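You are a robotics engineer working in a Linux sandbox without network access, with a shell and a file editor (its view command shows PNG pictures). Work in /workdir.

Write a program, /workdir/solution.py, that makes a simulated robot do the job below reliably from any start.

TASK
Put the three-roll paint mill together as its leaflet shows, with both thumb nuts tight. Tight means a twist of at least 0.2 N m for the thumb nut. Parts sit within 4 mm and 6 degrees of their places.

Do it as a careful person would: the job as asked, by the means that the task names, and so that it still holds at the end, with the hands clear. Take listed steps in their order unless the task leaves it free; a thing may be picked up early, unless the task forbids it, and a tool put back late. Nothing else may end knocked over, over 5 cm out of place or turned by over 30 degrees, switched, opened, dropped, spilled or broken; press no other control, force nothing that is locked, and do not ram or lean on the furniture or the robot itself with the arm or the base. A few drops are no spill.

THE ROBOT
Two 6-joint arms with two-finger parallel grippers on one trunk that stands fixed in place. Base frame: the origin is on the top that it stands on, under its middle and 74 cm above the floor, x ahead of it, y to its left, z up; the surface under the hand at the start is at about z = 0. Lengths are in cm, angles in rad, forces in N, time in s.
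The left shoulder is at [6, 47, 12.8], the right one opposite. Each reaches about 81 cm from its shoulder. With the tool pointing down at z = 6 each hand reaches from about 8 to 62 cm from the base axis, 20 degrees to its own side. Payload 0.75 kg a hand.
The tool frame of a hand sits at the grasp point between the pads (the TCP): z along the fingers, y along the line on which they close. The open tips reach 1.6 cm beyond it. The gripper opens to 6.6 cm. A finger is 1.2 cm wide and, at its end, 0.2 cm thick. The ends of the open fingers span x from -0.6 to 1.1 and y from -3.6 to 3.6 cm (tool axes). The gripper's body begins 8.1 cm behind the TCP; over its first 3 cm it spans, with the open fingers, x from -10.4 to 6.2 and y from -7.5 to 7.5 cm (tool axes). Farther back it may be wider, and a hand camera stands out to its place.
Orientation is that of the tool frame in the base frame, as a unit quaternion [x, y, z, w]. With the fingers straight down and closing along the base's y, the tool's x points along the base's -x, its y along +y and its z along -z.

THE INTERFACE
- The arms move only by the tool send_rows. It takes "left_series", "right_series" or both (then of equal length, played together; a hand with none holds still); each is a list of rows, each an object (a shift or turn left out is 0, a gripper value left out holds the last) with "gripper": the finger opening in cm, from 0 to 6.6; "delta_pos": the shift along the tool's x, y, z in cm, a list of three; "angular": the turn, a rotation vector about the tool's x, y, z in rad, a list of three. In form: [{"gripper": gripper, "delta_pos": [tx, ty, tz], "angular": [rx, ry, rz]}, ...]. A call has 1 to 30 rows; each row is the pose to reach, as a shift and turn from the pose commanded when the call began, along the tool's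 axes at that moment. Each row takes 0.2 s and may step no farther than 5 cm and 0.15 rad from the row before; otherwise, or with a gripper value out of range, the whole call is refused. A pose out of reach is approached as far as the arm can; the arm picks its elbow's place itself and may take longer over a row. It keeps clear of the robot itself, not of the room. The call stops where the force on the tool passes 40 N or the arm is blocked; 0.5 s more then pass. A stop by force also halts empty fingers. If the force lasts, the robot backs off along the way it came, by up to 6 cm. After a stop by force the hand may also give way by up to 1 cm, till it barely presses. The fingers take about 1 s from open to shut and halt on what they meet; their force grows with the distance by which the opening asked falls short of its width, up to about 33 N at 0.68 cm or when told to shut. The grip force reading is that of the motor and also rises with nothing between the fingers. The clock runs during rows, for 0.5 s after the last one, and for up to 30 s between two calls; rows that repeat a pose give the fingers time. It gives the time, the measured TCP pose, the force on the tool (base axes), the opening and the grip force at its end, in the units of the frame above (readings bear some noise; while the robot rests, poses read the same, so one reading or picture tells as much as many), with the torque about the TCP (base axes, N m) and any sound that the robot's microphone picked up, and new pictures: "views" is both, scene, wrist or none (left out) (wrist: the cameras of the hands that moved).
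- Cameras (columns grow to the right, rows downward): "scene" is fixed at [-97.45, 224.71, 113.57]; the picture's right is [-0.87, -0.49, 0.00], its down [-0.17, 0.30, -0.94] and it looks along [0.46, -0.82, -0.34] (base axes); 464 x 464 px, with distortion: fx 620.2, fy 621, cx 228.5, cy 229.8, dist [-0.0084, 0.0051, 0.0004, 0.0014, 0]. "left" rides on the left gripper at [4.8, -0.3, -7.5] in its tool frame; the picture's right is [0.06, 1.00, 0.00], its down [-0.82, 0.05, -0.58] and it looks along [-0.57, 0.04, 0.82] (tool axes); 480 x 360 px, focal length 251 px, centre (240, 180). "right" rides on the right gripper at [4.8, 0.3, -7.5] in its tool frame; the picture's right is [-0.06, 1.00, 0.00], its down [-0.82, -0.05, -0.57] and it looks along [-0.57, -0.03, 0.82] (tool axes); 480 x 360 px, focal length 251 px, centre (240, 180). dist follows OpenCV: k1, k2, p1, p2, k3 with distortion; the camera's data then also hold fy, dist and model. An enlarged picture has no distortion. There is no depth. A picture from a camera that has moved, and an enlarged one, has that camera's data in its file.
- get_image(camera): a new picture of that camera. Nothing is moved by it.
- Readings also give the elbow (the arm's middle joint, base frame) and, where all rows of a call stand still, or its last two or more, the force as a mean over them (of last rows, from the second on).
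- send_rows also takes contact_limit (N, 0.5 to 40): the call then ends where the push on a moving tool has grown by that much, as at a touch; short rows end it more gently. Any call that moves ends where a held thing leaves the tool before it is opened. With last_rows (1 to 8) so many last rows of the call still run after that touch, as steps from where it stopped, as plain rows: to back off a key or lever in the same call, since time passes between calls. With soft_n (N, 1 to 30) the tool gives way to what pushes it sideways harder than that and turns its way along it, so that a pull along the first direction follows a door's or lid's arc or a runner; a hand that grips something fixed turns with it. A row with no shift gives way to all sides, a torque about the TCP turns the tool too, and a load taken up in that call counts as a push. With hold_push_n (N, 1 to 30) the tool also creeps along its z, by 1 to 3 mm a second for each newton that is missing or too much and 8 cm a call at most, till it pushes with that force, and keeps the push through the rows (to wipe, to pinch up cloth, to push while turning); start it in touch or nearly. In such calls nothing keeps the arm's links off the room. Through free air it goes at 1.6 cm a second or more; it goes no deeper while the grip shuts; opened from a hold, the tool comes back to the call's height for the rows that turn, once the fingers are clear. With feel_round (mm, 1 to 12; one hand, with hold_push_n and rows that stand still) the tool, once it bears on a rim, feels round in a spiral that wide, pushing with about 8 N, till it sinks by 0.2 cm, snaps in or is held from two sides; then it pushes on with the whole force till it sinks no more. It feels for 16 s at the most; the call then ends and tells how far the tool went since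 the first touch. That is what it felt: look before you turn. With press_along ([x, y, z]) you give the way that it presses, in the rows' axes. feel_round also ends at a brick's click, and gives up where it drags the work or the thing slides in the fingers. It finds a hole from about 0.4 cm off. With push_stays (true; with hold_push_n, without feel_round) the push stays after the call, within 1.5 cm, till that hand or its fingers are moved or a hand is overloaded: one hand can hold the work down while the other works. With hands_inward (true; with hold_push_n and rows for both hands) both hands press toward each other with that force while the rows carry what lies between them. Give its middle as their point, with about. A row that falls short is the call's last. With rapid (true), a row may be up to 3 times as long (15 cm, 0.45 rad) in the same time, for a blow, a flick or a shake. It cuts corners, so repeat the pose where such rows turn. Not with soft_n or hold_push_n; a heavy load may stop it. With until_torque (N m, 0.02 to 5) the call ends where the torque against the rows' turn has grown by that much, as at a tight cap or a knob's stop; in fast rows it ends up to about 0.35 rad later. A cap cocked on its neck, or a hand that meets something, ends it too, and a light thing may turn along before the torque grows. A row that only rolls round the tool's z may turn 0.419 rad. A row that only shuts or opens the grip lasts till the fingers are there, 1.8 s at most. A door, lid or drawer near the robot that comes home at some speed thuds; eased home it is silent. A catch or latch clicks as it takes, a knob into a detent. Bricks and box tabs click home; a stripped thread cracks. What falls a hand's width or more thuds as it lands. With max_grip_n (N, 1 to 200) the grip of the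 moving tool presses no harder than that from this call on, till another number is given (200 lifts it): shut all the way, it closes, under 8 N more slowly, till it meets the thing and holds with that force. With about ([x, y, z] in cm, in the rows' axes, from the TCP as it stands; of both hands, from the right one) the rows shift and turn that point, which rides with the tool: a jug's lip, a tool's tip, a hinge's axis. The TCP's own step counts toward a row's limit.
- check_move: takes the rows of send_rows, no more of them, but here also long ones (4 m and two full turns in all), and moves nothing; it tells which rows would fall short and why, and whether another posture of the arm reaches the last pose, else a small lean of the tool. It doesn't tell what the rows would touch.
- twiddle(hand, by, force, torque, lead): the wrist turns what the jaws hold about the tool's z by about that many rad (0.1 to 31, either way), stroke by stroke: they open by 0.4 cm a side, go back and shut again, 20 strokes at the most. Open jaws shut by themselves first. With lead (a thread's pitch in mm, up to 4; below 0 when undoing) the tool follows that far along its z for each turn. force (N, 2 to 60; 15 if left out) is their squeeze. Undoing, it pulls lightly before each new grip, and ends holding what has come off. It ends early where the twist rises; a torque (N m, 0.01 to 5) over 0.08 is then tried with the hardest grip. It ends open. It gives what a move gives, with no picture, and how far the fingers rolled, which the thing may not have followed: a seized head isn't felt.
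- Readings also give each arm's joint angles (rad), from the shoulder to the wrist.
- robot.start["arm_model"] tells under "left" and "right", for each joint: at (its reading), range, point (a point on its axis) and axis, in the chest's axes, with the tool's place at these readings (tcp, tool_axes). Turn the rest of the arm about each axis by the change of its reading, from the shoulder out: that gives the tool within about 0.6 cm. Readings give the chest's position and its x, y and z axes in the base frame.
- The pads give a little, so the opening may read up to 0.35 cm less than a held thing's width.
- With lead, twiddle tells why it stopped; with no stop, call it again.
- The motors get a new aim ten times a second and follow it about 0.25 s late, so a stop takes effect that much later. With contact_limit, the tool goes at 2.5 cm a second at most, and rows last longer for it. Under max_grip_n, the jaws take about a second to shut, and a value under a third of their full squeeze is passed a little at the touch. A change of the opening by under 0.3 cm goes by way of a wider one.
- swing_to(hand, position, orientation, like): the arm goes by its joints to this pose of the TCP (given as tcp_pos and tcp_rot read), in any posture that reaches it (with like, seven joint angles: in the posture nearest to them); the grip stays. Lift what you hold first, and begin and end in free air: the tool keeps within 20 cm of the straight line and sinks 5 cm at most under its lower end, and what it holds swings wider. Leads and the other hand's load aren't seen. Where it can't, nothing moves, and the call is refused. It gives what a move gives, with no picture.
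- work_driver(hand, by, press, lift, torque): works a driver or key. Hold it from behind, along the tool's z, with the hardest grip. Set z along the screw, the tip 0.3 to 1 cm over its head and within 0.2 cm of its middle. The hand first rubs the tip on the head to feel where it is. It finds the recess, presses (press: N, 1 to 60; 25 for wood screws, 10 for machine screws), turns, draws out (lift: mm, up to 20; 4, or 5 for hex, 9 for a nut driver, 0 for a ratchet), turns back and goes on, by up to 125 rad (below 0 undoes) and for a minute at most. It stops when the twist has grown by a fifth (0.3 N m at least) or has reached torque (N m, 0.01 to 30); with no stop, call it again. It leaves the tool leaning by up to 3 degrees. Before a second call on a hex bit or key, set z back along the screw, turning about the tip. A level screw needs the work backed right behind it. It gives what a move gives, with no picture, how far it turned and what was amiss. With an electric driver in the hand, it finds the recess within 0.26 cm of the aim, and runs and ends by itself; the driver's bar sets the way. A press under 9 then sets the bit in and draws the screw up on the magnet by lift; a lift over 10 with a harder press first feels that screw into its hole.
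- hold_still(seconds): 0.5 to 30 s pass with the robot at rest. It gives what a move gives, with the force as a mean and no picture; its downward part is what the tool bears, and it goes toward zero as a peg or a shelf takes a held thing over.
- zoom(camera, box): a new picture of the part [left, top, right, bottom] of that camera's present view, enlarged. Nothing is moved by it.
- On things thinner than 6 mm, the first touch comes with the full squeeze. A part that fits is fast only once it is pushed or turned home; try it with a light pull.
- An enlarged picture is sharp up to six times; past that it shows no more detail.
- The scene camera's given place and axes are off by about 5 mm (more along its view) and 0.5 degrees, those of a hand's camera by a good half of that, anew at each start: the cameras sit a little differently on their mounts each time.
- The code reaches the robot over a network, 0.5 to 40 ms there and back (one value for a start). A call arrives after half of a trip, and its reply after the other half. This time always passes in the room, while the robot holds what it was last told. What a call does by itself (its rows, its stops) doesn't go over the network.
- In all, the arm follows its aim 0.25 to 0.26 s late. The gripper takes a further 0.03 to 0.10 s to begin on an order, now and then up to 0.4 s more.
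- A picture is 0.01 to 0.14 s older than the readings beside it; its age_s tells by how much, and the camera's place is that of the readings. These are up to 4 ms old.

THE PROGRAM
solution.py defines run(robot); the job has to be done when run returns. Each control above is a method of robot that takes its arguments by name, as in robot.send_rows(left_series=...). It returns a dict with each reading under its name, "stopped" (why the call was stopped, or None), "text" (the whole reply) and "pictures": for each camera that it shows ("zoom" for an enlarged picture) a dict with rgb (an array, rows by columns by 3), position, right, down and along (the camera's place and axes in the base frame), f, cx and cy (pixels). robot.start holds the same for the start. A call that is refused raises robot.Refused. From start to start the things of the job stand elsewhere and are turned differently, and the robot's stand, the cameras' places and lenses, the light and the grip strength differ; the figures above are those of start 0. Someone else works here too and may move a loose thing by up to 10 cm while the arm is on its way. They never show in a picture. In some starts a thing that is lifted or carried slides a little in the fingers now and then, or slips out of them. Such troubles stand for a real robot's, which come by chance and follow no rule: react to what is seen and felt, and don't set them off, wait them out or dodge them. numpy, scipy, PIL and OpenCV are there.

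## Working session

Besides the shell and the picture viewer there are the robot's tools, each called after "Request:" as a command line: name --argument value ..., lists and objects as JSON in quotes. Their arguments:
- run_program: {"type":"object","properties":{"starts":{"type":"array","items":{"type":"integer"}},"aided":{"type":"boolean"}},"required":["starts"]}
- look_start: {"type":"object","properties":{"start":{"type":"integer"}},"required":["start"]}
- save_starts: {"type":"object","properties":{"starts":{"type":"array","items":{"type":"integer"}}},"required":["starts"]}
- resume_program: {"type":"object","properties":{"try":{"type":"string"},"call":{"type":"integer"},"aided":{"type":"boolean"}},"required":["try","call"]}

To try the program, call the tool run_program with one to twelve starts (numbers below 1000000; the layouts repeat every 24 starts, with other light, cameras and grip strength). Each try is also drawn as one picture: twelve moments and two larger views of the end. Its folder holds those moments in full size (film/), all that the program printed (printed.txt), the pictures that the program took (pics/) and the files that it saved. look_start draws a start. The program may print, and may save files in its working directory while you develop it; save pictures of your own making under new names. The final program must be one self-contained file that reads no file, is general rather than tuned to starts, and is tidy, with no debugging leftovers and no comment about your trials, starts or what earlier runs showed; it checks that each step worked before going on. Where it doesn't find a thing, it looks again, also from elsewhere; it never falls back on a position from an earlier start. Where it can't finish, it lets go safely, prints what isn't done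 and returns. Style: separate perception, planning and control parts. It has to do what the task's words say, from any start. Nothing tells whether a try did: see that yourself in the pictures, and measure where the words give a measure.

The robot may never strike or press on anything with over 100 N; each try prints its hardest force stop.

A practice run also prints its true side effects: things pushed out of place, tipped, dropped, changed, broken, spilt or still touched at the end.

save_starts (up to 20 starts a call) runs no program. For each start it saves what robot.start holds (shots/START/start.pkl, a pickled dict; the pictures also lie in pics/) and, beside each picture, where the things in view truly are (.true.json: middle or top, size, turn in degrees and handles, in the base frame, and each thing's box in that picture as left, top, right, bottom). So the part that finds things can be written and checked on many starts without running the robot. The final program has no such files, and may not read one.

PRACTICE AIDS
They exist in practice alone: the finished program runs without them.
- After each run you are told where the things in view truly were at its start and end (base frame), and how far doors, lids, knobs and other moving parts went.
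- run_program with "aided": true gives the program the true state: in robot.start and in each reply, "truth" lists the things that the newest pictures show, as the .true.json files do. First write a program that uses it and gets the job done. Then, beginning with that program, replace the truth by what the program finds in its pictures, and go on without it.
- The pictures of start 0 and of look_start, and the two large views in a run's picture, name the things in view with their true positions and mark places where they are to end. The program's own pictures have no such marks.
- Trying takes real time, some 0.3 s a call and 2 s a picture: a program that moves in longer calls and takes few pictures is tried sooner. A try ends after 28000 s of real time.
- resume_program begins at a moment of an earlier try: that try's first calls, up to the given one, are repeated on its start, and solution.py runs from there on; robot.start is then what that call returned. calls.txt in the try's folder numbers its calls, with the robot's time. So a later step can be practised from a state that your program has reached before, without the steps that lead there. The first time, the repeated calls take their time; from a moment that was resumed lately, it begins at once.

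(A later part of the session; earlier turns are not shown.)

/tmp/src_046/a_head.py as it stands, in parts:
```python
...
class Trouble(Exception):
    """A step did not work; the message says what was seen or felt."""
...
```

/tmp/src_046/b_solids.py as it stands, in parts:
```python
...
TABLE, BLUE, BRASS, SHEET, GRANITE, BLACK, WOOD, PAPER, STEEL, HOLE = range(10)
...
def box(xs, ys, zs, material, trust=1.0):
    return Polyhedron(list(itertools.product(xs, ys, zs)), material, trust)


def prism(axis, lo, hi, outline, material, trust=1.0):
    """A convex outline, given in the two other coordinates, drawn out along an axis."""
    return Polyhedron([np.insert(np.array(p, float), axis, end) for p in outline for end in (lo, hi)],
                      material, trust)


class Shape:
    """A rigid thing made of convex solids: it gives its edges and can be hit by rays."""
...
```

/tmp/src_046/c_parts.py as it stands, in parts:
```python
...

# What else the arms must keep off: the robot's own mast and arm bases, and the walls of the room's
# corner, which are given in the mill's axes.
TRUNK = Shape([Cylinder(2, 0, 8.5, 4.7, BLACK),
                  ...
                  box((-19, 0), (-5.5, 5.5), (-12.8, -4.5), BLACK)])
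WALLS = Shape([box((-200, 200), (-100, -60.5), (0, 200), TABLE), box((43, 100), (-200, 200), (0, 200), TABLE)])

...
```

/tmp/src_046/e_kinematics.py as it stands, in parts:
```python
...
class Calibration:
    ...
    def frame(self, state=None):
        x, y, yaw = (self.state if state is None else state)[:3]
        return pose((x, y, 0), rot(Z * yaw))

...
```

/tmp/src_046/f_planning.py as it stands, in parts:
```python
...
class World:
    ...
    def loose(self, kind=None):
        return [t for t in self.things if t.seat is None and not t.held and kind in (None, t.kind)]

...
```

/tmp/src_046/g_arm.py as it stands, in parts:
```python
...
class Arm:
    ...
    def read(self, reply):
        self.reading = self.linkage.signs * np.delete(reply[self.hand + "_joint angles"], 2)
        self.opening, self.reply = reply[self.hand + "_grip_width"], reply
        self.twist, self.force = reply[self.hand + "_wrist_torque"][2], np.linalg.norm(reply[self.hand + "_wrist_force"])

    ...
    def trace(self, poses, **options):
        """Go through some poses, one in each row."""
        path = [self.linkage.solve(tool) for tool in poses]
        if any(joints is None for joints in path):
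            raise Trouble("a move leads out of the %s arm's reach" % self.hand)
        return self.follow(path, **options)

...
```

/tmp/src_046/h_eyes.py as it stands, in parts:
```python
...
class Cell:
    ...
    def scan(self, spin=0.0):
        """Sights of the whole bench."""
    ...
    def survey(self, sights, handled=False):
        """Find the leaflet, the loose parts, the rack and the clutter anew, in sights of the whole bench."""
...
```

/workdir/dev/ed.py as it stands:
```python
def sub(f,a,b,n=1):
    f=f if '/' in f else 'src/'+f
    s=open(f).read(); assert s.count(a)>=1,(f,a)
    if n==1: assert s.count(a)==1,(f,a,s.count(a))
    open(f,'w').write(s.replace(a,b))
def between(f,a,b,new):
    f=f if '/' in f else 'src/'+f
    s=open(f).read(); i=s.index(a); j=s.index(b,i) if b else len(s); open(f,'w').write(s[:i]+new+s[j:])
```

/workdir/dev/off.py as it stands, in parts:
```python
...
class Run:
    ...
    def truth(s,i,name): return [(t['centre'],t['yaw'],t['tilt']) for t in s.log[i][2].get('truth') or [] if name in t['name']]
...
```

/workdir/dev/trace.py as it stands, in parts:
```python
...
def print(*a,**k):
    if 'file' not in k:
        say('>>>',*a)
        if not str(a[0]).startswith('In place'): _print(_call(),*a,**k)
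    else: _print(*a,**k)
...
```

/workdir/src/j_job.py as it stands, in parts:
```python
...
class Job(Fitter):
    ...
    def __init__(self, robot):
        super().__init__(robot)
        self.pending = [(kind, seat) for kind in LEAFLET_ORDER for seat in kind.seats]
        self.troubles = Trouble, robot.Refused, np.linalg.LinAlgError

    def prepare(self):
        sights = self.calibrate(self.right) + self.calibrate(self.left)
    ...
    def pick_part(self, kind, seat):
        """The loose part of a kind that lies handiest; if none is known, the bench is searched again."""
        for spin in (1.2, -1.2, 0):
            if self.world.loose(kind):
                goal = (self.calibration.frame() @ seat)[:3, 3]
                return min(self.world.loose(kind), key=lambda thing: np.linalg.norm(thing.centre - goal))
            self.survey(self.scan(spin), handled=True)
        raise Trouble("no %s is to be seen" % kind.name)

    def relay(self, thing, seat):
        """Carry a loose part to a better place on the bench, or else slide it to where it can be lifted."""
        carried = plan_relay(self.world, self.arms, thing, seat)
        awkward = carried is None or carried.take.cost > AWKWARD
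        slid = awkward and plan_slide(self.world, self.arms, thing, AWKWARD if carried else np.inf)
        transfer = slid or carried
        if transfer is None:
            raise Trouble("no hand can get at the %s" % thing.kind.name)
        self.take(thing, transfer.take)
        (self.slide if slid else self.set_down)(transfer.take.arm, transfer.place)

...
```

Request:
run_program --starts '[26,30,33,38]' --aided true

```text
start 26: the program ran to its end; ended at 1664 s after 1215 calls; force stops 0; side effects: none; picture: runs/048_start26/film.png
truly, at the start (base frame, cm): two-gear roll middle [18.5, 6.6, 2.3], turned 95.0 degrees; brass-gear roll middle [50.7, 13.1, 2.3], turned 169.0 degrees; black-gear roll middle [17.1, -8.4, 2.5], turned 7.0 degrees; bearing comb middle [20.2, -57.0, 1.9], turned -118.0 degrees; bearing comb middle [40.2, -49.8, 1.9], turned -146.0 degrees; steel hopper middle [47.8, -26.7, 2.0], turned 64.0 degrees; steel apron chute middle [9.8, -21.8, 0.9], turned -92.0 degrees; roll mill crank middle [33.4, -44.0, 5.1], turned 90.0 degrees; thumb nut middle [22.2, -34.3, 0.8], turned 135.0 degrees; thumb nut middle [39.6, -36.8, 0.8], turned -167.0 degrees; brass nozzle middle [23.9, 59.2, 2.9], turned -90.0 degrees; steel barrel middle [33.4, 30.5, 3.1], turned -90.0 degrees; empty paint tube middle [23.9, 65.2, 4.5], turned -90.0 degrees; yoke middle [33.4, 62.8, 1.6], turned -90.0 degrees; brass screw cap middle [24.4, 31.0, 0.8], turned 90.0 degrees; tube socket middle [40.9, 62.0, 2.1], turned -90.0 degrees
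truly, at the end (base frame, cm): two-gear roll middle [33.4, -13.9, 7.3], turned -90.0 degrees; brass-gear roll middle [37.5, -14.7, 7.3], turned -90.0 degrees; black-gear roll middle [29.3, -13.6, 7.3], turned -90.0 degrees; bearing comb middle [33.4, -8.3, 9.8], turned -90.0 degrees; bearing comb middle [33.3, -19.6, 9.8], turned -90.0 degrees; steel hopper middle [35.5, -14.0, 11.5], turned -90.0 degrees; steel apron chute middle [23.4, -14.0, 4.9], turned -90.0 degrees; roll mill crank middle [41.4, -25.2, 5.1], turned 102.0 degrees; thumb nut middle [31.3, -19.6, 12.0], turned -172.0 degrees; thumb nut middle [31.3, -8.4, 12.0], turned -73.0 degrees; leaflet middle [64.9, -17.2, 13.3], turned -89.0 degrees; steel barrel middle [33.4, 30.5, 3.1], turned -90.0 degrees; leaflet middle [59.8, 43.0, 13.3], turned -90.0 degrees; brass screw cap middle [24.4, 31.0, 0.8], turned 90.0 degrees; piston middle [32.4, 22.5, 4.1], turned -90.0 degrees; palm knob middle [23.9, 24.0, 1.2], turned 90.0 degrees
97 Trouble: the fingers read 0.0 cm, which is not the two-gear roll
361 Trouble: the fingers read 0.3 cm, which is not the bearing comb
433 Trouble: the fingers read 0.0 cm, which is not the bearing comb
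461 Trouble: the fingers read 0.0 cm, which is not the bearing comb
582 Trouble: the fingers read 0.0 cm, which is not the bearing comb
683 Trouble: the thumb nut does not show where it was
713 Trouble: the fingers read 0.0 cm, which is not the thumb nut
730 Trouble: the thumb nut is not where it was
850 Trouble: stopped in row 8 (right hand): the held thing left the tool
928 Trouble: the fingers read 0.0 cm, which is not the thumb nut
1109 Trouble: the fingers read 0.0 cm, which is not the crank
1215 cpu 112

start 30: the program ran to its end; ended at 2343 s after 1391 calls; force stops 0; side effects: none; picture: runs/048_start30/film.png
truly, at the start (base frame, cm): two-gear roll middle [14.4, 17.2, 2.3], turned 56.0 degrees; brass-gear roll middle [27.7, 17.0, 3.4], turned -90.0 degrees; black-gear roll middle [42.1, 17.8, 3.4], turned -90.0 degrees; bearing comb middle [17.7, -1.4, 1.9], turned 47.0 degrees; bearing comb middle [23.5, -32.6, 1.9], turned 51.0 degrees; steel hopper middle [48.2, -19.6, 2.0], turned 95.0 degrees; steel apron chute middle [38.4, -43.6, 0.9], turned -106.0 degrees; roll mill crank middle [33.4, -34.0, 5.1], turned 90.0 degrees; thumb nut middle [40.4, -27.3, 0.8], turned 25.0 degrees; thumb nut middle [20.2, -12.8, 0.8], turned 148.0 degrees; piston middle [32.4, 32.5, 4.1], turned -90.0 degrees; leaflet middle [64.3, -6.0, 13.3], turned -90.0 degrees
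truly, at the end (base frame, cm): two-gear roll middle [33.4, -4.1, 7.3], turned -90.0 degrees; brass-gear roll middle [37.5, -4.7, 7.3], turned -90.0 degrees; black-gear roll middle [29.3, -3.4, 7.3], turned -90.0 degrees; bearing comb middle [33.4, 1.6, 9.8], turned -90.0 degrees; bearing comb middle [33.4, -9.6, 9.8], turned -90.0 degrees; steel hopper middle [35.6, -3.9, 11.5], turned 90.0 degrees; steel apron chute middle [23.4, -4.0, 4.9], turned -90.0 degrees; roll mill crank middle [41.4, -15.3, 5.1], turned 87.0 degrees; thumb nut middle [31.3, 1.6, 12.0], turned 69.0 degrees; leaflet middle [64.3, -6.0, 13.3], turned -90.0 degrees; leaflet middle [62.7, 51.9, 13.3], turned -82.0 degrees
369 Trouble: the fingers read 0.0 cm, which is not the thumb nut
390 Trouble: the thumb nut is not where it was
536 Trouble: the thumb nut is not where it was
642 Trouble: no thumb nut is to be seen
749 Trouble: no thumb nut is to be seen
856 Trouble: no thumb nut is to be seen
963 Trouble: no thumb nut is to be seen
1070 Trouble: no thumb nut is to be seen
1070 FAILED thumb nut
1150 Trouble: the fingers read 0.0 cm, which is not the apron chute
1232 Trouble: the fingers read 0.0 cm, which is not the crank
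1340 Trouble: the crank does not sit in its place
1391 cpu 282

start 33: the program ran to its end; ended at 4697 s after 2651 calls; force stops 5, the hardest at 46 N; side effects: none; picture: runs/048_start33/film.png
truly, at the start (base frame, cm): two-gear roll middle [34.9, 17.5, 3.4], turned -90.0 degrees; brass-gear roll middle [23.1, 7.5, 2.3], turned 17.0 degrees; black-gear roll middle [42.1, 17.8, 3.4], turned -90.0 degrees; bearing comb middle [31.4, -24.5, 1.9], turned 21.0 degrees; bearing comb middle [5.9, -15.6, 1.9], turned 174.0 degrees; steel hopper middle [44.7, -30.4, 2.0], turned -67.0 degrees; steel apron chute middle [21.5, -42.5, 0.9], turned 156.0 degrees; roll mill crank middle [33.4, -34.0, 5.1], turned 90.0 degrees; thumb nut middle [24.4, -33.0, 0.8], turned 122.0 degrees; thumb nut middle [17.7, -0.9, 0.8], turned 166.0 degrees; steel barrel middle [33.4, 40.5, 3.1], turned -90.0 degrees; leaflet middle [59.8, 53.0, 13.3], turned -90.0 degrees; piston middle [32.4, 32.5, 4.1], turned -90.0 degrees; brass screw cap middle [24.4, 41.0, 0.8], turned 90.0 degrees; palm knob middle [23.9, 34.0, 1.2], turned 90.0 degrees; tube socket middle [40.9, 72.0, 2.1], turned -90.0 degrees
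truly, at the end (base frame, cm): two-gear roll middle [38.9, 9.3, 7.7], turned 86.0 degrees; brass-gear roll middle [27.9, -3.5, 6.7], turned -38.0 degrees; black-gear roll middle [33.5, -3.6, 7.3], turned -90.0 degrees; bearing comb middle [33.4, 1.7, 9.8], turned -89.0 degrees; bearing comb middle [33.4, -9.9, 9.8], turned -94.0 degrees; steel hopper middle [8.8, -25.0, 1.8], turned 106.0 degrees; steel apron chute middle [12.4, 9.7, 0.9], turned -30.0 degrees; roll mill crank middle [40.5, -25.9, 3.2], turned -88.0 degrees; thumb nut middle [31.4, -9.6, 12.0], turned 35.0 degrees; thumb nut middle [31.3, 1.6, 12.0], turned 59.0 degrees; steel barrel middle [33.4, 40.5, 3.1], turned -90.0 degrees; brass screw cap middle [24.4, 41.0, 0.8], turned 90.0 degrees; piston middle [32.4, 32.5, 4.1], turned -90.0 degrees; palm knob middle [23.9, 34.0, 1.2], turned 90.0 degrees; leaflet middle [59.8, 53.0, 13.3], turned -90.0 degrees
h is not the two-gear roll
113 Trouble: the two-gear roll is not where it was
245 Trouble: the fingers read 0.0 cm, which is not the brass-gear roll
257 Trouble: no hand can get at the brass-gear roll
274 Trouble: the brass-gear roll is not where it was
330 Trouble: the brass-gear roll does not show where it was
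351 Trouble: the brass-gear roll does not show where it was
396 Trouble: stopped in row 5 (right hand): the force on the tool passed its limit at 46 N (the readings are from after the stop)
396 FAILED brass-gear roll
453 Trouble: the black-gear roll does not show where it was
472 Trouble: the black-gear roll does not show where it was
495 Trouble: the black-gear roll is not where it was
544 Trouble: the black-gear roll is not where it was
595 Trouble: the black-gear roll is not where it was
646 Trouble: the black-gear roll is not where it was
646 FAILED black-gear roll
683 Trouble: stopped in row 2 (right hand): the force on the tool passed its limit at 40 N (the readings are from after the stop)
740 Trouble: stopped in row 3 (left hand): the force on the tool passed its limit at 42 N (the readings are from after the stop)
787 Trouble: stopped in row 2 (left hand): the force on the tool passed its limit at 42 N (the readings are from after the stop)
842 Trouble: stopped in row 2 (left hand): the arm was blocked (hand on something outside)
991 Trouble: the fingers read 0.0 cm, which is not the thumb nut
1203 Trouble: the hopper does not go into its place
1231 Trouble: the hopper does not show where it was
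1326 Trouble: the hopper does not go into its place
1437 Trouble: the hopper does not go into its place
1545 Trouble: the hopper does not go into its place
1640 Trouble: the hopper does not go into its place
1640 FAILED hopper
1683 Trouble: the fingers read 0.0 cm, which is not the apron chute
1803 Trouble: the apron chute does not go into its place
1809 Trouble: stopped in row 3 (right hand): the force on the tool passed its limit at 46 N (the readings are from after the stop)
1953 Trouble: the apron chute does not sit in its place
2036 Trouble: the apron chute does not go into its place
2164 Trouble: the apron chute does not go into its place
2164 FAILED apron chute
2208 Trouble: the fingers read 0.0 cm, which is not the crank
2225 Trouble: the crank is not where it was
2331 Trouble: no crank is to be seen
2437 Trouble: no crank is to be seen
2543 Trouble: no crank is to be seen
2649 Trouble: no crank is to be seen
2649 FAILED crank
2651 cpu 506

start 38: the program ran to its end; ended at 1580 s after 1114 calls; force stops 1, the hardest at 40 N; side effects: rm apron was dropped, not set down; rm apron roll was dropped, not set down; rm comb1 was dropped, not set down; picture: runs/048_start38/film.png
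truly, at the start (base frame, cm): two-gear roll middle [48.7, 13.1, 2.3], turned 86.0 degrees; brass-gear roll middle [18.2, 10.7, 2.3], turned -67.0 degrees; black-gear roll middle [33.4, 28.5, 2.0], turned -1.0 degrees; bearing comb middle [28.8, -26.3, 1.9], turned 59.0 degrees; bearing comb middle [42.6, -22.7, 1.9], turned -178.0 degrees; steel hopper middle [6.9, -24.9, 2.0], turned 117.0 degrees; steel apron chute middle [42.0, -39.5, 0.9], turned 150.0 degrees; roll mill crank middle [33.4, -34.0, 5.1], turned 90.0 degrees; thumb nut middle [48.3, -24.9, 0.8], turned 60.0 degrees; thumb nut middle [18.3, -15.1, 0.8], turned -158.0 degrees; piston middle [32.4, 32.5, 4.1], turned -90.0 degrees; leaflet middle [63.8, 0.8, 13.3], turned -92.0 degrees; steel barrel middle [33.4, 40.5, 3.1], turned -90.0 degrees
truly, at the end (base frame, cm): two-gear roll middle [33.5, -4.1, 7.3], turned -90.0 degrees; brass-gear roll middle [37.4, -4.6, 7.3], turned -90.0 degrees; black-gear roll middle [29.3, -3.3, 7.3], turned -90.0 degrees; bearing comb middle [33.4, -9.7, 9.8], turned -92.0 degrees; bearing comb middle [53.6, -4.9, 1.5], turned -2.0 degrees; steel hopper middle [35.6, -4.1, 11.4], turned -89.0 degrees; steel apron chute middle [23.4, -4.1, 4.9], turned -90.0 degrees; roll mill crank middle [41.4, -15.3, 5.1], turned 91.0 degrees; thumb nut middle [31.3, 1.6, 12.0], turned 160.0 degrees; leaflet middle [64.1, 0.9, 13.3], turned -92.0 degrees; steel barrel middle [33.4, 40.5, 3.1], turned -90.0 degrees; brass screw cap middle [24.4, 41.0, 0.8], turned 90.0 degrees; piston middle [32.4, 32.5, 4.1], turned -90.0 degrees; palm knob middle [23.9, 34.0, 1.2], turned 90.0 degrees; leaflet middle [59.8, 53.0, 13.3], turned -90.0 degrees
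94 Trouble: the fingers read 0.9 cm, which is not the two-gear roll
256 Trouble: the fingers read 0.0 cm, which is not the black-gear roll
339 Trouble: the fingers read 0.0 cm, which is not the bearing comb
348 Trouble: no hand can get at the bearing comb
356 Trouble: no hand can get at the bearing comb
364 Trouble: no hand can get at the bearing comb
372 Trouble: no hand can get at the bearing comb
380 Trouble: no hand can get at the bearing comb
380 FAILED bearing comb
519 Trouble: the fingers read 1.3 cm, which is not the thumb nut
552 Trouble: stopped in row 19 (right hand): the force on the tool passed its limit at 40 N (the readings are from after the stop)
603 Trouble: the fingers read 0.0 cm, which is not the thumb nut
620 Trouble: the thumb nut is not where it was
665 Trouble: no hand can get at the thumb nut
675 Trouble: no hand can get at the thumb nut
675 FAILED thumb nut
705 Trouble: the fingers read 0.0 cm, which is not the hopper
791 Trouble: the fingers read 0.0 cm, which is not the apron chute
819 Trouble: stopped in row 8 (right hand): the held thing left the tool
902 Trouble: the fingers read 0.0 cm, which is not the crank
980 Trouble: stopped in row 8 (right hand): the held thing left the tool
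1114 cpu 114
```

```bash
cd /workdir && for s in 26 30 33 38; do echo == $s; grep -E "DROPPED" runs/048_start$s/trace.txt | sed 's/  */ /g' | cut -c1-130; done; cat > /tmp/b2.py <<'E'
exec(open('/workdir/dev/off.py').read())
R=Run('048_start30'); last={}
for i in range(0,len(R.log)):
    for t in R.log[i][2].get('truth') or []:
        n=t['name']
        if n=='leaflet': n+=str(t['centre'][1]>30)
        if n.startswith('leaflet') and last.get(n)!=(t['centre'],t['yaw']):
            last[n]=(t['centre'],t['yaw']); print(i,n,last[n],R.log[i][0],R.log[i][2].get('left_tcp_pos'),R.log[i][2].get('left_elbow'))
for i in (366,369,372,380,390,450,536,1391):
    print(i,R.truth(i,'thumb nut'))
E
python3 /tmp/b2.py; awk '$1>=369 && $1<=540' runs/048_start30/trace.txt | grep -E "refind|SURVEY|TAKE|Trouble" | sed 's/  */ /g' | cut -c1-250
```

```text
== 26
97 DROPPED two-gear roll share 0.63 from [30.12 -6.56 17.92] true [39.9, 1.4, 3.4] y47 t52
433 DROPPED bearing comb share 0.52 from [ 46.26 -29.93 12.07] true [49.6, -34.8, 0.8] y-89 t90
582 DROPPED bearing comb share 0.41 from [ 45.98 -32.36 11.03] true [42.2, -39.8, 1.7] y-164 t85
713 DROPPED thumb nut share 0.70 from [ 35.5 -17.71 17.52] true [38.0, -39.3, 0.8] y-155 t0
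928 DROPPED thumb nut share 0.45 from [ 30.22 -25.44 12.46] true [29.2, -25.8, 0.8] y28 t0
1109 DROPPED crank share 0.06 from [ 37.83 -46.14 12.69] true [38.5, -41.5, 1.0] y-93 t86
== 30
369 DROPPED thumb nut share 0.69 from [27.95 0.38 14.35] true [33.1, -2.4, 2.4] y-173 t90
1150 DROPPED apron chute share 0.70 from [ 39.95 -16.61 20.02] true [42.4, -26.0, 0.9] y90 t0
1232 DROPPED crank share 0.51 from [ 43.03 -23.61 16.46] true [43.3, -17.6, 2.4] y-102 t3
== 33
95 DROPPED two-gear roll share 0.48 from [38.34 5.26 14.88] true [38.9, 9.1, 7.7] y84 t92
245 DROPPED brass-gear roll share 0.66 from [31.15 0.75 20.11] true [28.5, -2.2, 7.2] y28 t60
991 DROPPED thumb nut share 0.39 from [23.54 -3.22 13.13] true [16.8, 7.2, 0.8] y60 t0
1683 DROPPED apron chute share 0.14 from [ 28.12 -42.83 9.48] true [30.2, -39.8, 0.9] y167 t0
2208 DROPPED crank share 0.29 from [ 40.23 -29.61 14.5 ] true [40.5, -25.9, 3.2] y-88 t87
== 38
256 DROPPED black-gear roll share 0.65 from [34.47 4.86 16.41] true [38.5, 18.2, 3.4] y90 t58
339 DROPPED bearing comb share 0.46 from [ 49.2 -12.29 17.14] true [53.6, -4.9, 1.5] y-2 t141
603 DROPPED thumb nut share 0.56 from [23.27 -3.57 14.41] true [31.3, 1.6, 12.0] y160 t0
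705 DROPPED hopper share 0.16 from [ 10.73 -17.45 9.15] true [6.4, -18.9, 1.8] y136 t78
791 DROPPED apron chute share 0.38 from [ 41.74 -29.61 14.34] true [41.4, -27.7, 0.9] y-161 t0
902 DROPPED crank share 0.29 from [ 41.74 -29.51 14.88] true [41.6, -20.8, 2.4] y-87 t3
0 leafletFalse ([64.3, -6.0, 13.3], -90.0) start [28.83, 2.18, 25.87] [17.19, 25.0, 30.89]
3 leafletTrue ([59.7, 53.0, 13.3], -90.0) send_rows [37.2, 42.65, 32.41] [9.01, 46.6, 43.19]
525 leafletTrue ([63.2, 52.0, 13.6], -83.0) get_image None None
527 leafletTrue ([62.7, 51.9, 13.3], -82.0) send_rows [62.24, 27.13, 13.57] [28.8, 38.21, 31.2]
366 [([40.4, -27.3, 0.8], 25.0, 0), ([27.8, 0.6, 15.0], 142.0, 0)]
369 [([40.4, -27.3, 0.8], 25.0, 0), ([33.1, -2.4, 2.4], -173.0, 90)]
372 [([40.4, -27.3, 0.8], 25.0, 0), ([33.1, -2.4, 2.4], -173.0, 90)]
380 [([40.4, -27.3, 0.8], 25.0, 0), ([33.1, -2.4, 2.4], -173.0, 90)]
390 [([40.4, -27.3, 0.8], 25.0, 0), ([33.1, -2.4, 2.4], -173.0, 90)]
450 [([31.3, 1.6, 12.0], 69.0, 0), ([33.1, -2.4, 2.4], -173.0, 90)]
536 [([31.3, 1.6, 12.0], 69.0, 0), ([33.1, -2.4, 2.4], -173.0, 90)]
1391 [([31.3, 1.6, 12.0], 69.0, 0), ([33.1, -2.4, 2.4], -173.0, 90)]
369 >>> Trouble: the fingers read 0.0 cm, which is not the thumb nut
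383 refind thumb nut False [0, 0] [27.96 0.39 15.1 ] y-88 up [-0. -0. 1.] moved 0.0 true [33.1, -2.4, 2.4] y-173 t90
387 refind thumb nut False [0, 0] [27.96 0.39 15.1 ] y-88 up [-0. -0. 1.] moved 0.0 true [33.1, -2.4, 2.4] y-173 t90
390 refind thumb nut False [0, 0] [27.96 0.39 15.1 ] y-88 up [-0. -0. 1.] moved 0.0 true [33.1, -2.4, 2.4] y-173 t90
390 >>> Trouble: the thumb nut is not where it was
400 refind thumb nut True [0.74] [ 40.08 -27.63 0.76] y-90 up [0. 0. 1.] moved 0.3 true [40.4, -27.3, 0.8] y25 t0
400 TAKE thumb nut right slant 0 at [0. 0. 0.3] open 4.5600000000000005 cost 0.4 out [[0.0, 0.0, 5.0]]
486 SURVEY 3 [('crank', [33.0, -34.0, 5.0]), ('apron', [38.0, -44.0, 1.0]), ('hoppe', [48.0, -20.0, 2.0])] [33.3 -4.26 -0.01]
522 SURVEY 3 [('crank', [33.0, -34.0, 5.0]), ('apron', [38.0, -44.0, 1.0]), ('hoppe', [47.0, -20.0, 2.0]), ('thumb', [68.0, 28.0, 1.0])] [33.3 -4.26 -0.01]
529 refind thumb nut False [0, 0] [68.3 28.28 1.27] y-90 up [-1. 0. -0.] moved 0.0 true [33.1, -2.4, 2.4] y-173 t90
533 refind thumb nut False [0, 0] [68.3 28.28 1.27] y-90 up [-1. 0. -0.] moved 0.0 true [33.1, -2.4, 2.4] y-173 t90
536 refind thumb nut False [0, 0] [68.3 28.28 1.27] y-90 up [-1. 0. -0.] moved 0.0 true [33.1, -2.4, 2.4] y-173 t90
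536 >>> Trouble: the thumb nut is not where it was
```

```bash
cd /workdir && t(){ echo "== $1 $2"; awk -v a=$2 -v b=$3 '$1>=a && $1<=b' runs/048_start$1/trace.txt | grep -v -E "neighbour|frame|push|CHECK|rub" | sed 's/  */ /g' | cut -c1-170; }; t 26 335 380; t 26 440 475; t 26 825 865; t 38 70 110; t 38 800 832;  t 38 955 992; t 30 1310 1360
```

```text
== 26 335
339 measure s0.59 n273 d[-0.01 -0.19 0.11] [ 0. -0. 0.] a0.47 [ 29.98 -13.43 7.25] y-88 true [29.3, -13.6, 7.3] y-90 t34
339 misfit left 0.09 across 0.19 angle 0.0
339 >>> In place black-gear roll
345 refind bearing comb True [0.54] [ 41.65 -49.13 1.85] y-145 up [-0. 0. 1.] moved 0.3 true [40.2, -49.8, 1.9] y-146 t0
345 misfit left -7.76 across 41.74 angle 56.6
345 TAKE bearing comb right slant 0 at [-2.05 0. 1.87] open 3.6 cost 0.0 out [[0.0, 0.0, 5.0]]
349 measure s0.94 n440 d[ 0.13 -0.05 0.04] [ 0.1 -0.6 0.1] a0.97 [ 41.68 -49.26 1.89] y-145 true [40.2, -49.8, 1.9] y-146 t0
352 measure s0.95 n492 d[-0.02 -0.03 -0. ] [0. 0.1 0. ] a0.96 [ 41.64 -49.26 1.89] y-145 true [40.2, -49.8, 1.9] y-146 t0
361 >>> Trouble: the fingers read 0.3 cm, which is not the bearing comb
372 refind bearing comb True [0, 0.78] [ 45.6 -42.56 0.81] y-130 up [ 0. 1. -0.] moved 9.8 true [44.3, -43.3, 0.8] y48 t90
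372 misfit left -8.80 across 36.37 angle 97.6
372 TAKE bearing comb right slant 28 at [0. 0.4 0.6] open 2.51 cost 1.4 out [[0.0, 0.0, 5.0]]
377 measure s0.68 n809 d[ 0.13 0.04 -0.08] [2.1 0.1 0.2] a0.86 [ 45.76 -42.59 0.85] y-130 true [44.3, -43.3, 0.8] y48 t90
380 measure s0.69 n657 d[-0.01 -0.01 0.01] [-0.2 0.1 0.1] a0.89 [ 45.75 -42.59 0.85] y-130 true [44.3, -43.3, 0.8] y48 t90
== 26 440
442 refind bearing comb True [0, 0.72] [ 50.68 -34.07 0.86] y-86 up [-0. 1. 0.] moved 4.9 true [49.6, -34.8, 0.8] y-89 t90
442 misfit left -8.75 across 30.86 angle 88.7
442 TAKE bearing comb right slant 26 at [0. 0.4 0.6] open 2.51 cost 0.7 out [[0.0, 0.0, 5.0]]
447 measure s0.59 n743 d[ 0.21 0.02 -0.04] [-0. -0.3 0.6] a0.90 [ 50.89 -34.01 0.88] y-86 true [49.6, -34.8, 0.8] y-89 t90
450 measure s0.63 n637 d[-0.01 0.02 0.03] [-0.3 0. 0.1] a0.93 [ 50.88 -34.05 0.91] y-86 true [49.6, -34.8, 0.8] y-89 t90
460 held s0.76 n87 d[ 0. -0.03 -0.05] [-0.2 0.4 0.4] w 1.11 [ 50.64 -34.13 5.48] y-86 true [49.4, -34.9, 5.4] y68 t90
460 SET DOWN [ 52. -58. 0.19] up [0. 0.2 1. ] slant 47
461 >>> Trouble: the fingers read 0.0 cm, which is not the bearing comb
473 refind bearing comb True [0.67] [ 21.97 -56.72 1.85] y-116 up [0. 0. 1.] moved 0.2 true [20.2, -57.0, 1.9] y-118 t0
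473 misfit left -7.76 across 50.11 angle 27.6
473 TAKE bearing comb right slant 0 at [-2.05 0. 1.87] open 3.6 cost 0.0 out [[0.0, 0.0, 5.0]]
== 26 825
830 refind thumb nut True [0.43, 0.51] [52.2 9.57 1.26] y-33 up [-1. 0. -0.] moved 0.1 true [52.1, 8.9, 1.2] y147 t90
830 misfit left -9.87 across 35.19 angle 106.6
830 TAKE thumb nut right slant 50 at [ 0.32 -0. 0.62] open 4.5600000000000005 cost 0.9 out [[0.0, 0.0, 8.0]]
836 measure s0.66 n154 d[ 0.16 0.57 -0.07] [ 0.2 -0.1 -0. ] a0.99 [52.73 9.33 1.1 ] y-31 true [52.1, 8.9, 1.2] y147 t90
840 measure s0.65 n152 d[ 0.03 0.05 -0.01] [-0.2 0. -0. ] a1.00 [52.77 9.31 1.08] y-29 true [52.1, 8.9, 1.2] y147 t90
846 unsettled 0.15 [-0.22 0.15 -0.02] [ 0.84 0.92 1. 0.38 0.37 -0.47]
850 >>> Trouble: stopped in row 8 (right hand): the held thing left the tool
861 refind thumb nut True [0, 0.45] [52.36 9.23 1.25] y120 up [-1. -0. 0.] moved 0.4 true [52.1, 8.5, 1.2] y144 t90
861 misfit left -9.88 across 35.01 angle 106.4
861 TAKE thumb nut right slant 49 at [ 0.32 -0. 0.62] open 4.5600000000000005 cost 1.9 out [[0.0, 0.0, 8.0]]
== 38 70
74 refind two-gear roll True [0.63] [48.26 13.43 2.36] y86 up [-0. 0.1 1. ] moved 0.1 true [48.7, 13.1, 2.3] y86 t3
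74 misfit left -4.80 across 22.84 angle 175.8
74 TAKE two-gear roll left slant 3 at [ 0. 0.4 -0.7] open 6.0 cost 0.0 out [[0.0, 0.0, 5.0]]
78 measure s0.65 n432 d[-0.05 0.2 -0.16] [ 0.7 -0. 0. ] a0.53 [48.3 13.22 2.21] y86 true [48.7, 13.1, 2.3] y86 t3
82 measure s0.64 n515 d[-0.01 -0.1 -0.05] [-0.5 -0. 0.1] a0.58 [48.31 13.31 2.16] y86 true [48.7, 13.1, 2.3] y86 t3
92 unsettled 0.15 [-0.02 0.12 -0.24] [-0.65 0.73 1.12 -0.05 1.26 -2.15]
94 >>> Trouble: the fingers read 0.9 cm, which is not the two-gear roll
105 refind two-gear roll True [0.63] [48.03 13.61 2.35] y89 up [0. 0.1 1. ] moved 0.4 true [48.5, 13.3, 2.3] y89 t7
105 misfit left -4.81 across 22.82 angle 178.9
105 TAKE two-gear roll left slant 3 at [ 0. 0.4 -0.7] open 6.0 cost 0.0 out [[0.0, 0.0, 5.0]]
110 measure s0.71 n354 d[-0.08 -0.15 -0.21] [ 1.3 -0.1 -0.1] a0.88 [48.1 13.75 2.14] y89 true [48.5, 13.3, 2.3] y89 t7
== 38 800
801 refind apron chute True [0.73] [ 41.33 -27.37 1. ] y-160 up [-0. -0. 1.] moved 2.3 true [41.4, -27.7, 0.9] y-161 t0
801 misfit left -3.79 across 29.66 angle 76.5
801 TAKE apron chute right slant 1 at [-3.8 4.36 0.2 ] open 2.2800000000000002 cost 0.0 out [[0.0, 0.0, 5.0]]
806 measure s0.81 n678 d[-0.08 0.13 -0.01] [ 0.2 -0.8 -0.1] a0.97 [ 41.43 -27.25 1. ] y-160 true [41.4, -27.7, 0.9] y-161 t0
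810 measure s0.83 n634 d[ 0.01 -0.04 -0.09] [-0.2 0. -0.1] a0.94 [ 41.39 -27.28 0.91] y-161 true [41.4, -27.7, 0.9] y-161 t0
819 >>> Trouble: stopped in row 8 (right hand): the held thing left the tool
830 refind apron chute True [0.75] [ 41.18 -27.36 0.96] y-161 up [-0. -0. 1.] moved 0.4 true [41.2, -27.7, 0.9] y-161 t0
830 misfit left -3.83 across 29.55 angle 76.6
830 TAKE apron chute right slant 0 at [-3.8 4.36 0.2 ] open 2.2800000000000002 cost 0.0 out [[0.0, 0.0, 5.0]]
== 38 955
956 refind crank True [0, 0.49] [ 11.77 -15.75 2.32] y89 up [ 0. -1. 0.] moved 0.4 true [12.0, -16.1, 2.4] y-90 t3
956 misfit left 0.66 across 29.72 angle 88.4
956 TAKE crank right slant 40 at [ 0. -0.84 -0.37] open 4.2 cost 0.6 out [[0.0, 0.0, 5.0]]
960 measure s0.71 n293 d[ 0.14 0.27 -0.36] [1.6 0.1 0.5] a0.63 [ 11.91 -16.1 2.05] y89 true [12.0, -16.1, 2.4] y-90 t3
964 measure s0.70 n293 d[0.02 0.01 0.09] [ 0.7 -0. -0. ] a0.61 [ 11.93 -16.02 2.04] y89 true [12.0, -16.1, 2.4] y-90 t3
975 held s0.77 n85 d[ 0.03 -0.06 -0.05] [-6. -0.7 -0.2] w 2.09 [ 11.96 -16.24 7.02] y90 true [12.0, -16.3, 7.3] y-90 t3
978 held s0.76 n91 d[-0. 0.04 0. ] [ 5.2 -0.1 -0. ] w 2.09 [41.29 -9.86 14.9 ] y90 true [41.4, -10.6, 14.7] y96 t95
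980 >>> Trouble: stopped in row 8 (right hand): the held thing left the tool
989 refind crank True [0, 0.51] [ 40.25 -17.48 1. ] y62 up [ 1. -0. 0.1] moved 4.8 true [40.4, -18.1, 1.0] y-51 t86
989 misfit left 2.54 across 4.33 angle 95.3
989 TAKE crank right slant 6 at [-0.25 -2. -4.43] open 2.44 cost 0.9 out [[0.0, 0.0, 11.0]]
== 30 1310
1313 held s0.78 n80 d[ 0. -0.02 0. ] [ 0. -0.1 0. ] w 2.08 [ 41.02 -16.86 4.89] y89 true [41.3, -16.8, 5.0] y96 t95
1319 held s0.80 n81 d[ 0.01 -0.02 0.01] [ 0. -0.1 0. ] w 2.08 [ 41.2 -16.06 4.91] y88 true [41.4, -16.0, 5.0] y90 t95
1323 held s0.76 n78 d[ 0. -0.07 0.04] [-0.8 -0.1 -0. ] w 2.08 [ 41.21 -15.86 4.96] y89 true [41.4, -15.8, 5.1] y91 t94
1325 held s0.75 n79 d[-0. -0.04 0.02] [-0.3 -0.1 -0. ] w 2.08 [ 41.19 -15.86 4.99] y89 true [41.4, -15.7, 5.1] y91 t94
1325 misfit left 0.35 across 0.20 angle 1.1
1331 measure s0.50 n232 d[ 0.07 -0.58 -0.18] [ 2.4 -0.2 -0.1] a0.99 [ 41.29 -16.1 5. ] y89 true [41.4, -15.8, 5.1] y90 t93
1331 misfit left 0.58 across 0.19 angle 2.4
1335 measure s0.62 n219 d[ 0.01 -0.6 -0.2 ] [ 2.4 -0. 0.3] a0.99 [ 41.23 -16.11 4.98] y89 true [41.4, -15.8, 5.1] y90 t93
1335 misfit left 0.60 across 0.20 angle 2.4
1340 measure s0.46 n237 d[ 0.07 -0.6 -0.21] [ 3.5 0.6 -0.3] a0.93 [ 41.29 -16.12 4.97] y89 true [41.4, -15.8, 5.1] y90 t93
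1340 misfit left 0.60 across 0.23 angle 3.6
1340 >>> Trouble: the crank does not sit in its place
1348 refind crank True [0, 0.59] [ 41.25 -16.07 4.98] y89 up [0. 0. 1.] moved 0.1 true [41.4, -15.8, 5.1] y90 t93
1348 misfit left 0.56 across 0.21 angle 2.6
1348 TAKE crank right slant 2 at [ 0. -1. -0.6] open 4.2 cost 0.3 out [[-0.0, -2.9, -0.1], [-0.0, -2.9, 4.9]]
1352 measure s0.61 n236 d[ 0.05 -0.02 0.08] [ 0.1 0.2 -0.4] a0.99 [ 41.3 -16.1 5.05] y89 true [41.4, -15.8, 5.1] y90 t93
1355 measure s0.64 n237 d[-0.01 -0.05 -0.07] [-0.4 -0. 0.5] a0.90 [ 41.29 -16.14 4.99] y89 true [41.4, -15.8, 5.1] y90 t93
```

```bash
cd /workdir && cat > dev/ends.py <<'E'
exec(open('/workdir/dev/off.py').read())
SE={'two-gear roll':[(0,0,7.3)],'brass-gear roll':[(4.1,-0.55,7.3)],'black-gear roll':[(-4.1,0.55,7.3)],'bearing comb':[(0,5.6,9.8),(0,-5.6,9.8)],'thumb nut':[(-2.05,5.6,11.3),(-2.05,-5.6,11.3)],'steel hopper':[(2.25,0,11.5)],'steel apron chute':[(-10,0,4.9)],'roll mill crank':[(8,-11.2,5.1)]}
for f in sorted(sum((glob.glob('/workdir/runs/%s*/log.pkl'%a) for a in sys.argv[1:]),[])):
    R=Run(f.split('/')[3]); st=int(f.split('/')[3].split('start')[1]); fy={4:-9,11:-9,2:-14}.get(st%24,-4); out=[]
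    for n,seats in SE.items():
        for s in seats:
            s=np.add(s,(33.4,fy,0)); best=None
            for _,_,r in R.log[::-1]:
                c=[t for t in r.get('truth') or [] if t['name']==n and np.linalg.norm(t['centre']-s)<2]
                if c: best=c[0]; break
            out.append('%s %s'%(n.split()[-1][:3],'--' if best is None else '%.2f'%np.linalg.norm(best['centre']-s)))
    T=[float(l.split()[2]) for l in open(R.dir+'/trace.txt') if 'tightness' in l]
    print(f.split('/')[3],*out,T)
E
python3 dev/ends.py 041 042 044 045 048; grep -h -B3 "In place: crank" runs/04[1245]*/trace.txt | grep misfit | cut -c1-60 | awk '{printf "%s/%s ", $4,$6}'
```

```text
041_start10 rol 0.00 rol 0.05 rol 0.05 com 0.14 com 0.00 nut 0.05 nut 0.05 hop 0.11 chu 0.00 cra 0.00 [0.28, 0.38]
041_start15 rol 0.10 rol 0.05 rol 0.15 com 0.00 com 0.00 nut 0.05 nut 0.05 hop 0.05 chu 0.10 cra 0.00 [0.47, 0.42]
041_start4 rol 0.20 rol 0.05 rol 0.15 com 0.00 com 0.10 nut 0.05 nut 0.05 hop 0.05 chu 0.00 cra 0.00 [0.32, 0.37]
041_start5 rol 0.20 rol 0.05 rol 0.05 com 0.14 com 0.00 nut 0.05 nut 0.05 hop 0.05 chu 0.00 cra 0.00 [0.42, 0.36]
042_start11 rol 0.10 rol 0.18 rol 0.15 com 0.00 com 0.10 nut 0.05 nut 0.05 hop 0.11 chu 0.00 cra 0.00 [0.42, 0.35]
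042_start6 rol 0.10 rol 0.15 rol 0.15 com 0.10 com 0.14 nut 0.05 nut 0.05 hop 0.05 chu 0.10 cra 0.00 [0.32, 0.43]
042_start7 rol -- rol -- rol -- com -- com -- nut -- nut -- hop -- chu -- cra -- []
042_start8 rol 0.10 rol 0.15 rol 0.15 com 0.14 com 0.10 nut 0.05 nut 0.05 hop 0.05 chu 0.00 cra 0.00 [0.28, 0.33]
044_start12 rol 0.00 rol 0.15 rol 0.18 com 0.00 com 0.00 nut 0.05 nut 0.05 hop 0.05 chu 0.10 cra 0.00 [0.34, 0.34]
044_start13 rol 0.10 rol 0.15 rol 0.05 com 0.14 com 0.00 nut 0.05 nut 0.05 hop 0.05 chu 0.20 cra 0.00 [0.31, 0.34]
044_start14 rol 0.20 rol 0.05 rol 0.05 com 0.10 com 0.00 nut 0.05 nut 0.05 hop 0.05 chu 0.10 cra 0.10 [0.33, 0.33]
044_start7 rol 0.10 rol 0.05 rol 0.05 com 0.00 com 0.00 nut 0.05 nut 0.05 hop 0.05 chu 0.10 cra 0.00 [0.36, 0.33]
045_start17 rol 0.00 rol 0.05 rol 0.05 com 0.10 com 0.14 nut 0.05 nut 0.05 hop 0.11 chu 0.00 cra 0.10 [0.37, 0.34]
045_start18 rol 0.10 rol 0.15 rol 0.05 com 0.10 com 0.10 nut 0.05 nut 0.05 hop 0.15 chu 0.10 cra 0.10 [0.33, 0.34]
045_start19 rol 0.22 rol 0.05 rol 0.15 com 0.00 com 0.00 nut 0.05 nut 0.05 hop 0.05 chu 0.10 cra 0.10 [0.32, 0.33]
045_start27 rol -- rol -- rol -- com -- com -- nut -- nut -- hop -- chu -- cra -- []
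048_start26 rol 0.10 rol 0.15 rol 0.15 com 0.10 com 0.10 nut 0.70 nut 0.70 hop 0.15 chu 0.00 cra 0.00 []
048_start30 rol 0.10 rol 0.15 rol 0.05 com 0.00 com 0.00 nut 0.70 nut -- hop 0.11 chu 0.00 cra 0.10 []
048_start33 rol -- rol -- rol -- com 0.10 com 0.30 nut 0.70 nut 0.70 hop 1.17 chu 1.95 cra -- []
048_start38 rol 0.14 rol 0.11 rol 0.15 com -- com 0.10 nut 0.70 nut -- hop 0.15 chu 0.10 cra 0.10 []
0.05/0.08 0.11/0.06 0.06/0.07 0.07/0.10 0.12/0.04 0.03/0.15 0.09/0.06 0.10/0.10 0.04/0.09 0.10/0.13 0.06/0.08 0.10/0.05 0.04/0.17 0.15/0.03 
```

```bash
cd /workdir && grep -h -B1 "In place" runs/04[12458]*/trace.txt | grep -v "^--" | paste - - | grep misfit | awk '{k=$12; l[k]=l[k]" "$4; a[k]=a[k]" "$6; g[k]=g[k]" "$8} END{for(k in l) print k"|"l[k]"|"a[k]"|"g[k]}' | python3 -c "
import sys,numpy as np
for l in sys.stdin:
    k,*v=l.split('|'); v=[np.array(x.split(),float) for x in v]; print(k,len(v[0]),'left',np.percentile(v[0],[0,50,100]),'across',np.percentile(v[1],[50,100]),'angle',np.percentile(v[2],[50,100]))"
```

```text
place 32 left [-0.02  0.11  0.86] across [0.085 0.21 ] angle [0.95 2.9 ]
place: 140 left [-0.05  0.11  0.21] across [0.07 0.28] angle [0.75 3.9 ]
```

```bash
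cd /workdir && cat > /tmp/e.py <<'E'
exec(open('dev/ed.py').read())
sub('c_parts.py','''# What else the arms must keep off: the robot's own mast and arm bases, and the walls of the room's
# corner, which are given in the mill's axes.''','''# What else the arms must keep off: the robot's own mast and arm bases, and, in the mill's axes, the
# walls of the room's corner and the rear of the next work place.''')
sub('c_parts.py','''WALLS = Shape([box((-200, 200), (-100, -60.5), (0, 200), TABLE), box((43, 100), (-200, 200), (0, 200), TABLE)])''',
'''WALLS = Shape([box((-200, 200), (-100, -60.5), (0, 200), TABLE), box((43, 100), (-200, 200), (0, 200), TABLE),
               prism(1, 36, 200, [(16.7, 0), (30, 26.5), (43, 26.5), (43, 0)], TABLE)])''')
between('j_job.py','        for spin in (1.2, -1.2, 0):','    def relay','''        if not self.world.loose(kind):
            self.survey(self.scan(next(self.spins)), handled=True)
        if not self.world.loose(kind):
            raise Trouble("no %s is to be seen" % kind.name)
        goal = (self.calibration.frame() @ seat)[:3, 3]
        return min(self.world.loose(kind), key=lambda thing: np.linalg.norm(thing.centre - goal))

''')
sub('j_job.py','''np.linalg.LinAlgError
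''','''np.linalg.LinAlgError
        self.spins = itertools.cycle((1.2, -1.2, 0, 0.6, -0.6))  # so that each search has other views
''')
E
python3 /tmp/e.py; python3 dev/build.py; awk 'length>120 {print FILENAME":"FNR": "length}' src/*.py | wc -l; awk 'length>120 {print FILENAME":"FNR": "$0}' src/*.py
```

```text
21
src/c_models.py:18:               box(DRIVE[0] + np.array([-0.48, 0.48]), (DRIVE[1], -11.06), DRIVE[2] + np.array([-0.48, 0.48]), STEEL, 0.3)]
src/c_models.py:68:         solids += [box((-7.0, 0.39), (s * 4.22, s * 4.5), (-0.11, 1.39), SHEET), Cylinder(1, s * 4.5, s * 6.6, 0.4, STEEL)]
src/c_parts.py:98:             yield pinch((0, flank * y, 0.6), X * side, -rot(-X * flank * angle * DEG)[:, 2], 0, 1.11, use=LIFTS, spare=1.4)
src/c_parts.py:121:             yield pinch((-flank * x, wall * 4.23, z), Y * side, -rot(Y * flank * angle * DEG)[:, 2], 0.4, 0.24, 0.0, 1.0,
src/c_parts.py:127:         yield pinch((x, wall * 4.36, 0.7), Y * side, -Z, 0.5, 0.28, lean, 0.2 * abs(x + 3.8), use=MOUNTS if x == -3.8 else LIFTS)
src/c_parts.py:139:             yield pinch((0, -2.0, -4.43), Z * side, rot(Z * flank * angle * DEG)[:, 1], 0.25, 1.54, use=LIFTS, spare=1.4)
src/c_parts.py:157: CHUTE = Kind("apron chute", chute_shape(), [pose(CHUTE_PIN, rot(-Y * CHUTE_SLOPE))], [pose()], chute_grips(), (0, 0, 3.3))
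src/d_vision.py:214:     far = fit_shape(shape, guess, covariance, views, others, pose(rotation=rot(np.cross(before, after))) @ guess, (8, 5, 3))
src/da_search.py:279:                                  *({"rotation": rest[:3, :3]} for rests in kind.rests for rest in rests if rest[2, 2] < 0.9))
src/f_planning.py:154:             k = next((k for k in range(len(path) - 1, 0, -3) if all(map(allowed, joint_line(route[-1], path[k], 1.5)))), 0)
src/fa_grasps.py:82:             least = min(line_room(room, end, shifted(tool, way + 1.5 * Z), 5), line_room(room, end, end @ pose(-Z * RETREAT)))
src/fa_grasps.py:119:                   + [kind.shape.distance(apply(inv(frame @ kind.seats[0]), points + 2 * Z), 5) for kind in (CHUTE, CRANK)],
src/fa_grasps.py:122:     stretch = np.max([np.abs(np.linalg.norm(spots - arm.linkage.shoulder * [1, 1, 0], axis=1) - 36) for arm in arms], axis=0)
src/fa_grasps.py:128:         choices += [(max(stretch[k], 12) - 3 * min(room[k], 4), shifted(lying, spots[k])) for k in np.flatnonzero(room > 1.5)]
src/fa_grasps.py:149:     mounter = min(arms, key=lambda arm: np.linalg.norm(arm.linkage.shoulder - (world.calibration.frame() @ seat)[:3, 3]))
src/fa_grasps.py:153:         for order, place in enumerate(free_places(world, thing, kind.rest_for(take.grip, rank), {take.arm, mounter})[:1500]):
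src/fa_grasps.py:210:     rooms = [Room(world, take.arm, take.opening, apply(inv(take.grip.tool), thing.kind.points), [thing]) for take in takes]
src/g_arm.py:25:         self.twist, self.force = reply[self.hand + "_wrist_torque"][2], np.linalg.norm(reply[self.hand + "_wrist_force"])
src/h_eyes.py:42:         """Learn where the camera sits on its hand from the fingertips in its picture.  Returns whether they were seen."""
src/ia_nuts.py:53:                 ended = self.stroke(arm, self.over_stud(seat, 0.6), ON_NUT, SWING - 0.2, pressing=True, until_torque=0.15)
src/j_job.py:91:         rank = min(range(len(thing.kind.rests)), key=lambda rank: max(0.9, slant(thing.kind.rest_for(grip, rank) @ grip.tool) - EASE))
```

```bash
cd /workdir && cat src/a_head.py | sed -n 1,60p; sed -n 195,240p src/d_vision.py; sed -n 145,160p src/f_planning.py
```

```text
"""Assemble the three-roll paint mill with a two-armed robot.

Lengths are in cm and angles in rad.  Poses are 4 x 4 matrices.

  Geometry    poses and small helpers
  Models      the shapes of the mill, its parts and the fingers
  Perception  edge fits of these shapes to the pictures of the hand cameras
  Planning    arm kinematics, collision checks and the choice of grasps
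  Control     arm motion, picking and placing, and the leaflet's steps
"""
import contextlib
import functools
import itertools

import cv2
import numpy as np
from scipy import ndimage
from scipy.spatial import ConvexHull
from scipy.spatial.distance import cdist
from scipy.spatial.transform import Rotation


class Trouble(Exception):
    """A step did not work; the message says what was seen or felt."""


# ======================================================================================
# Geometry
# ======================================================================================

X, Y, Z = np.eye(3)
DEG = np.pi / 180


def unit(v):
    v = np.asarray(v, float)
    return v / (np.linalg.norm(v, axis=-1, keepdims=True) + 1e-12)


def skew(v):
    return np.array([[0, -v[2], v[1]], [v[2], 0, -v[0]], [-v[1], v[0], 0.0]])


def rot(vector):
    """The rotation matrix of a rotation vector."""
    angle = np.sqrt(np.dot(vector, vector))
    if angle < 1e-9:
        return np.eye(3)
    k = skew(np.asarray(vector) / angle)
    return np.eye(3) + np.sin(angle) * k + (1 - np.cos(angle)) * k @ k


def rotvec(matrix):
    """The rotation vector of a rotation matrix."""
    v = 0.5 * np.array([matrix[2, 1] - matrix[1, 2], matrix[0, 2] - matrix[2, 0], matrix[1, 0] - matrix[0, 1]])
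    sine, cosine = np.sqrt(v @ v), 0.5 * (matrix[0, 0] + matrix[1, 1] + matrix[2, 2] - 1)
    if cosine < -0.99:
        return Rotation.from_matrix(matrix).as_rotvec()
    return v * (np.arctan2(sine, cosine) / sine) if sine > 1e-9 else v

            information = prior + jacobian.T @ (weight[:, None] * jacobian)
            step = np.linalg.solve(information, pull + jacobian.T @ (weight * aim))
        found = (np.minimum(2 * quality, 1) * np.exp(-0.5 * ((offsets - (jacobian @ step)[:, None]) / 1.2) ** 4)).max(1)
        place = place @ to_pose(step)
        result = Fit(place, np.linalg.inv(information), found @ trust / trust.sum(), trust.sum())
    return result


def seek_shape(shape, guess, covariance, views, others=()):
    """fit_shape for a guess that may be far off: it also tries sliding the edges over the first view."""
    view, centre = views[0], apply(guess, shape.centre)
    doubt = carry(covariance, pose(-shape.centre))
    reach = 2.5 * view.f / np.linalg.norm(centre) * np.sqrt(np.linalg.eigvalsh(doubt[:3, :3]).max())
    near = fit_shape(shape, guess, covariance, views, others, reaches=(7, 4, 3))
    edges = Edges(shape, guess, view, others if reach < 12 else (), spacing=6.0)
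    if reach < 5 or len(edges) < 8:
        return near
    shift = edges.slide(2 * int(np.clip(reach / 2, 2, 18)))
    before, after = unit(view.rays(view.project(centre) + np.array([(0, 0), shift])))
    far = fit_shape(shape, guess, covariance, views, others, pose(rotation=rot(np.cross(before, after))) @ guess, (8, 5, 3))
    return far if far.score > near.score + 0.02 else near


def white_balance(pictures):
    """Gains that make the bench grey, from one camera's pictures: it fills most of the pale parts
    of them that lie near the robot."""
    pale = [np.ones((1, 3))]
    for picture in pictures:
        view = View(picture)
        colours = cv2.blur(view.raw, (5, 5))[::4, ::4].reshape(-1, 3)
        ground = meet_level(camera_pose(picture), view.rays(view.grid(4)), 0).reshape(-1, 3)
        pale.append(colours[(colours.min(1) > 90) & (colours.max(1) < 245) & (colours.min(1) > 0.7 * colours.max(1))
                            & (np.abs(ground[:, 0] - 24) < 22) & (np.abs(ground[:, 1]) < 60)])
    pale = np.vstack(pale)
    return np.median(pale.mean(1, keepdims=True) / pale, axis=0)


def camera_pose(picture):
    u, _, vt = np.linalg.svd(np.column_stack([picture["right"], picture["down"], picture["along"]]))
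    return pose(picture["position"], u @ vt)


def meet_level(camera, rays, height):
    """Where a camera's rays meet a level plane."""
    rays = rays @ camera[:3, :3].T
    return camera[:3, 3] + rays * (height - camera[2, 3]) / np.minimum(rays[..., 2:], -1e-3)
        for scatter in np.linspace(0.15, 0.9, count):
            joints = start + random.uniform(-0.1, 1.1) * (goal - start)
            joints += scatter * random.normal(size=6) * [0.5, 0.5, 0.7, 0.3, 0.7, 0.5]
            if joints[4] > 0 and room.linkage.solve(room.linkage.tool(joints), 0.05) is not None:
                yield joints

    for margin, count in ((2.0, 200), (1.0, 300), (0.4, 600)):
        path, route = grow_trees(start, goal, allowed, draws(count)), [start]
        while path:
            k = next((k for k in range(len(path) - 1, 0, -3) if all(map(allowed, joint_line(route[-1], path[k], 1.5)))), 0)
            route, path = route + [path[k]], path[k + 1:]
        if len(route) > 1:
            return route[1:]
    return None
```

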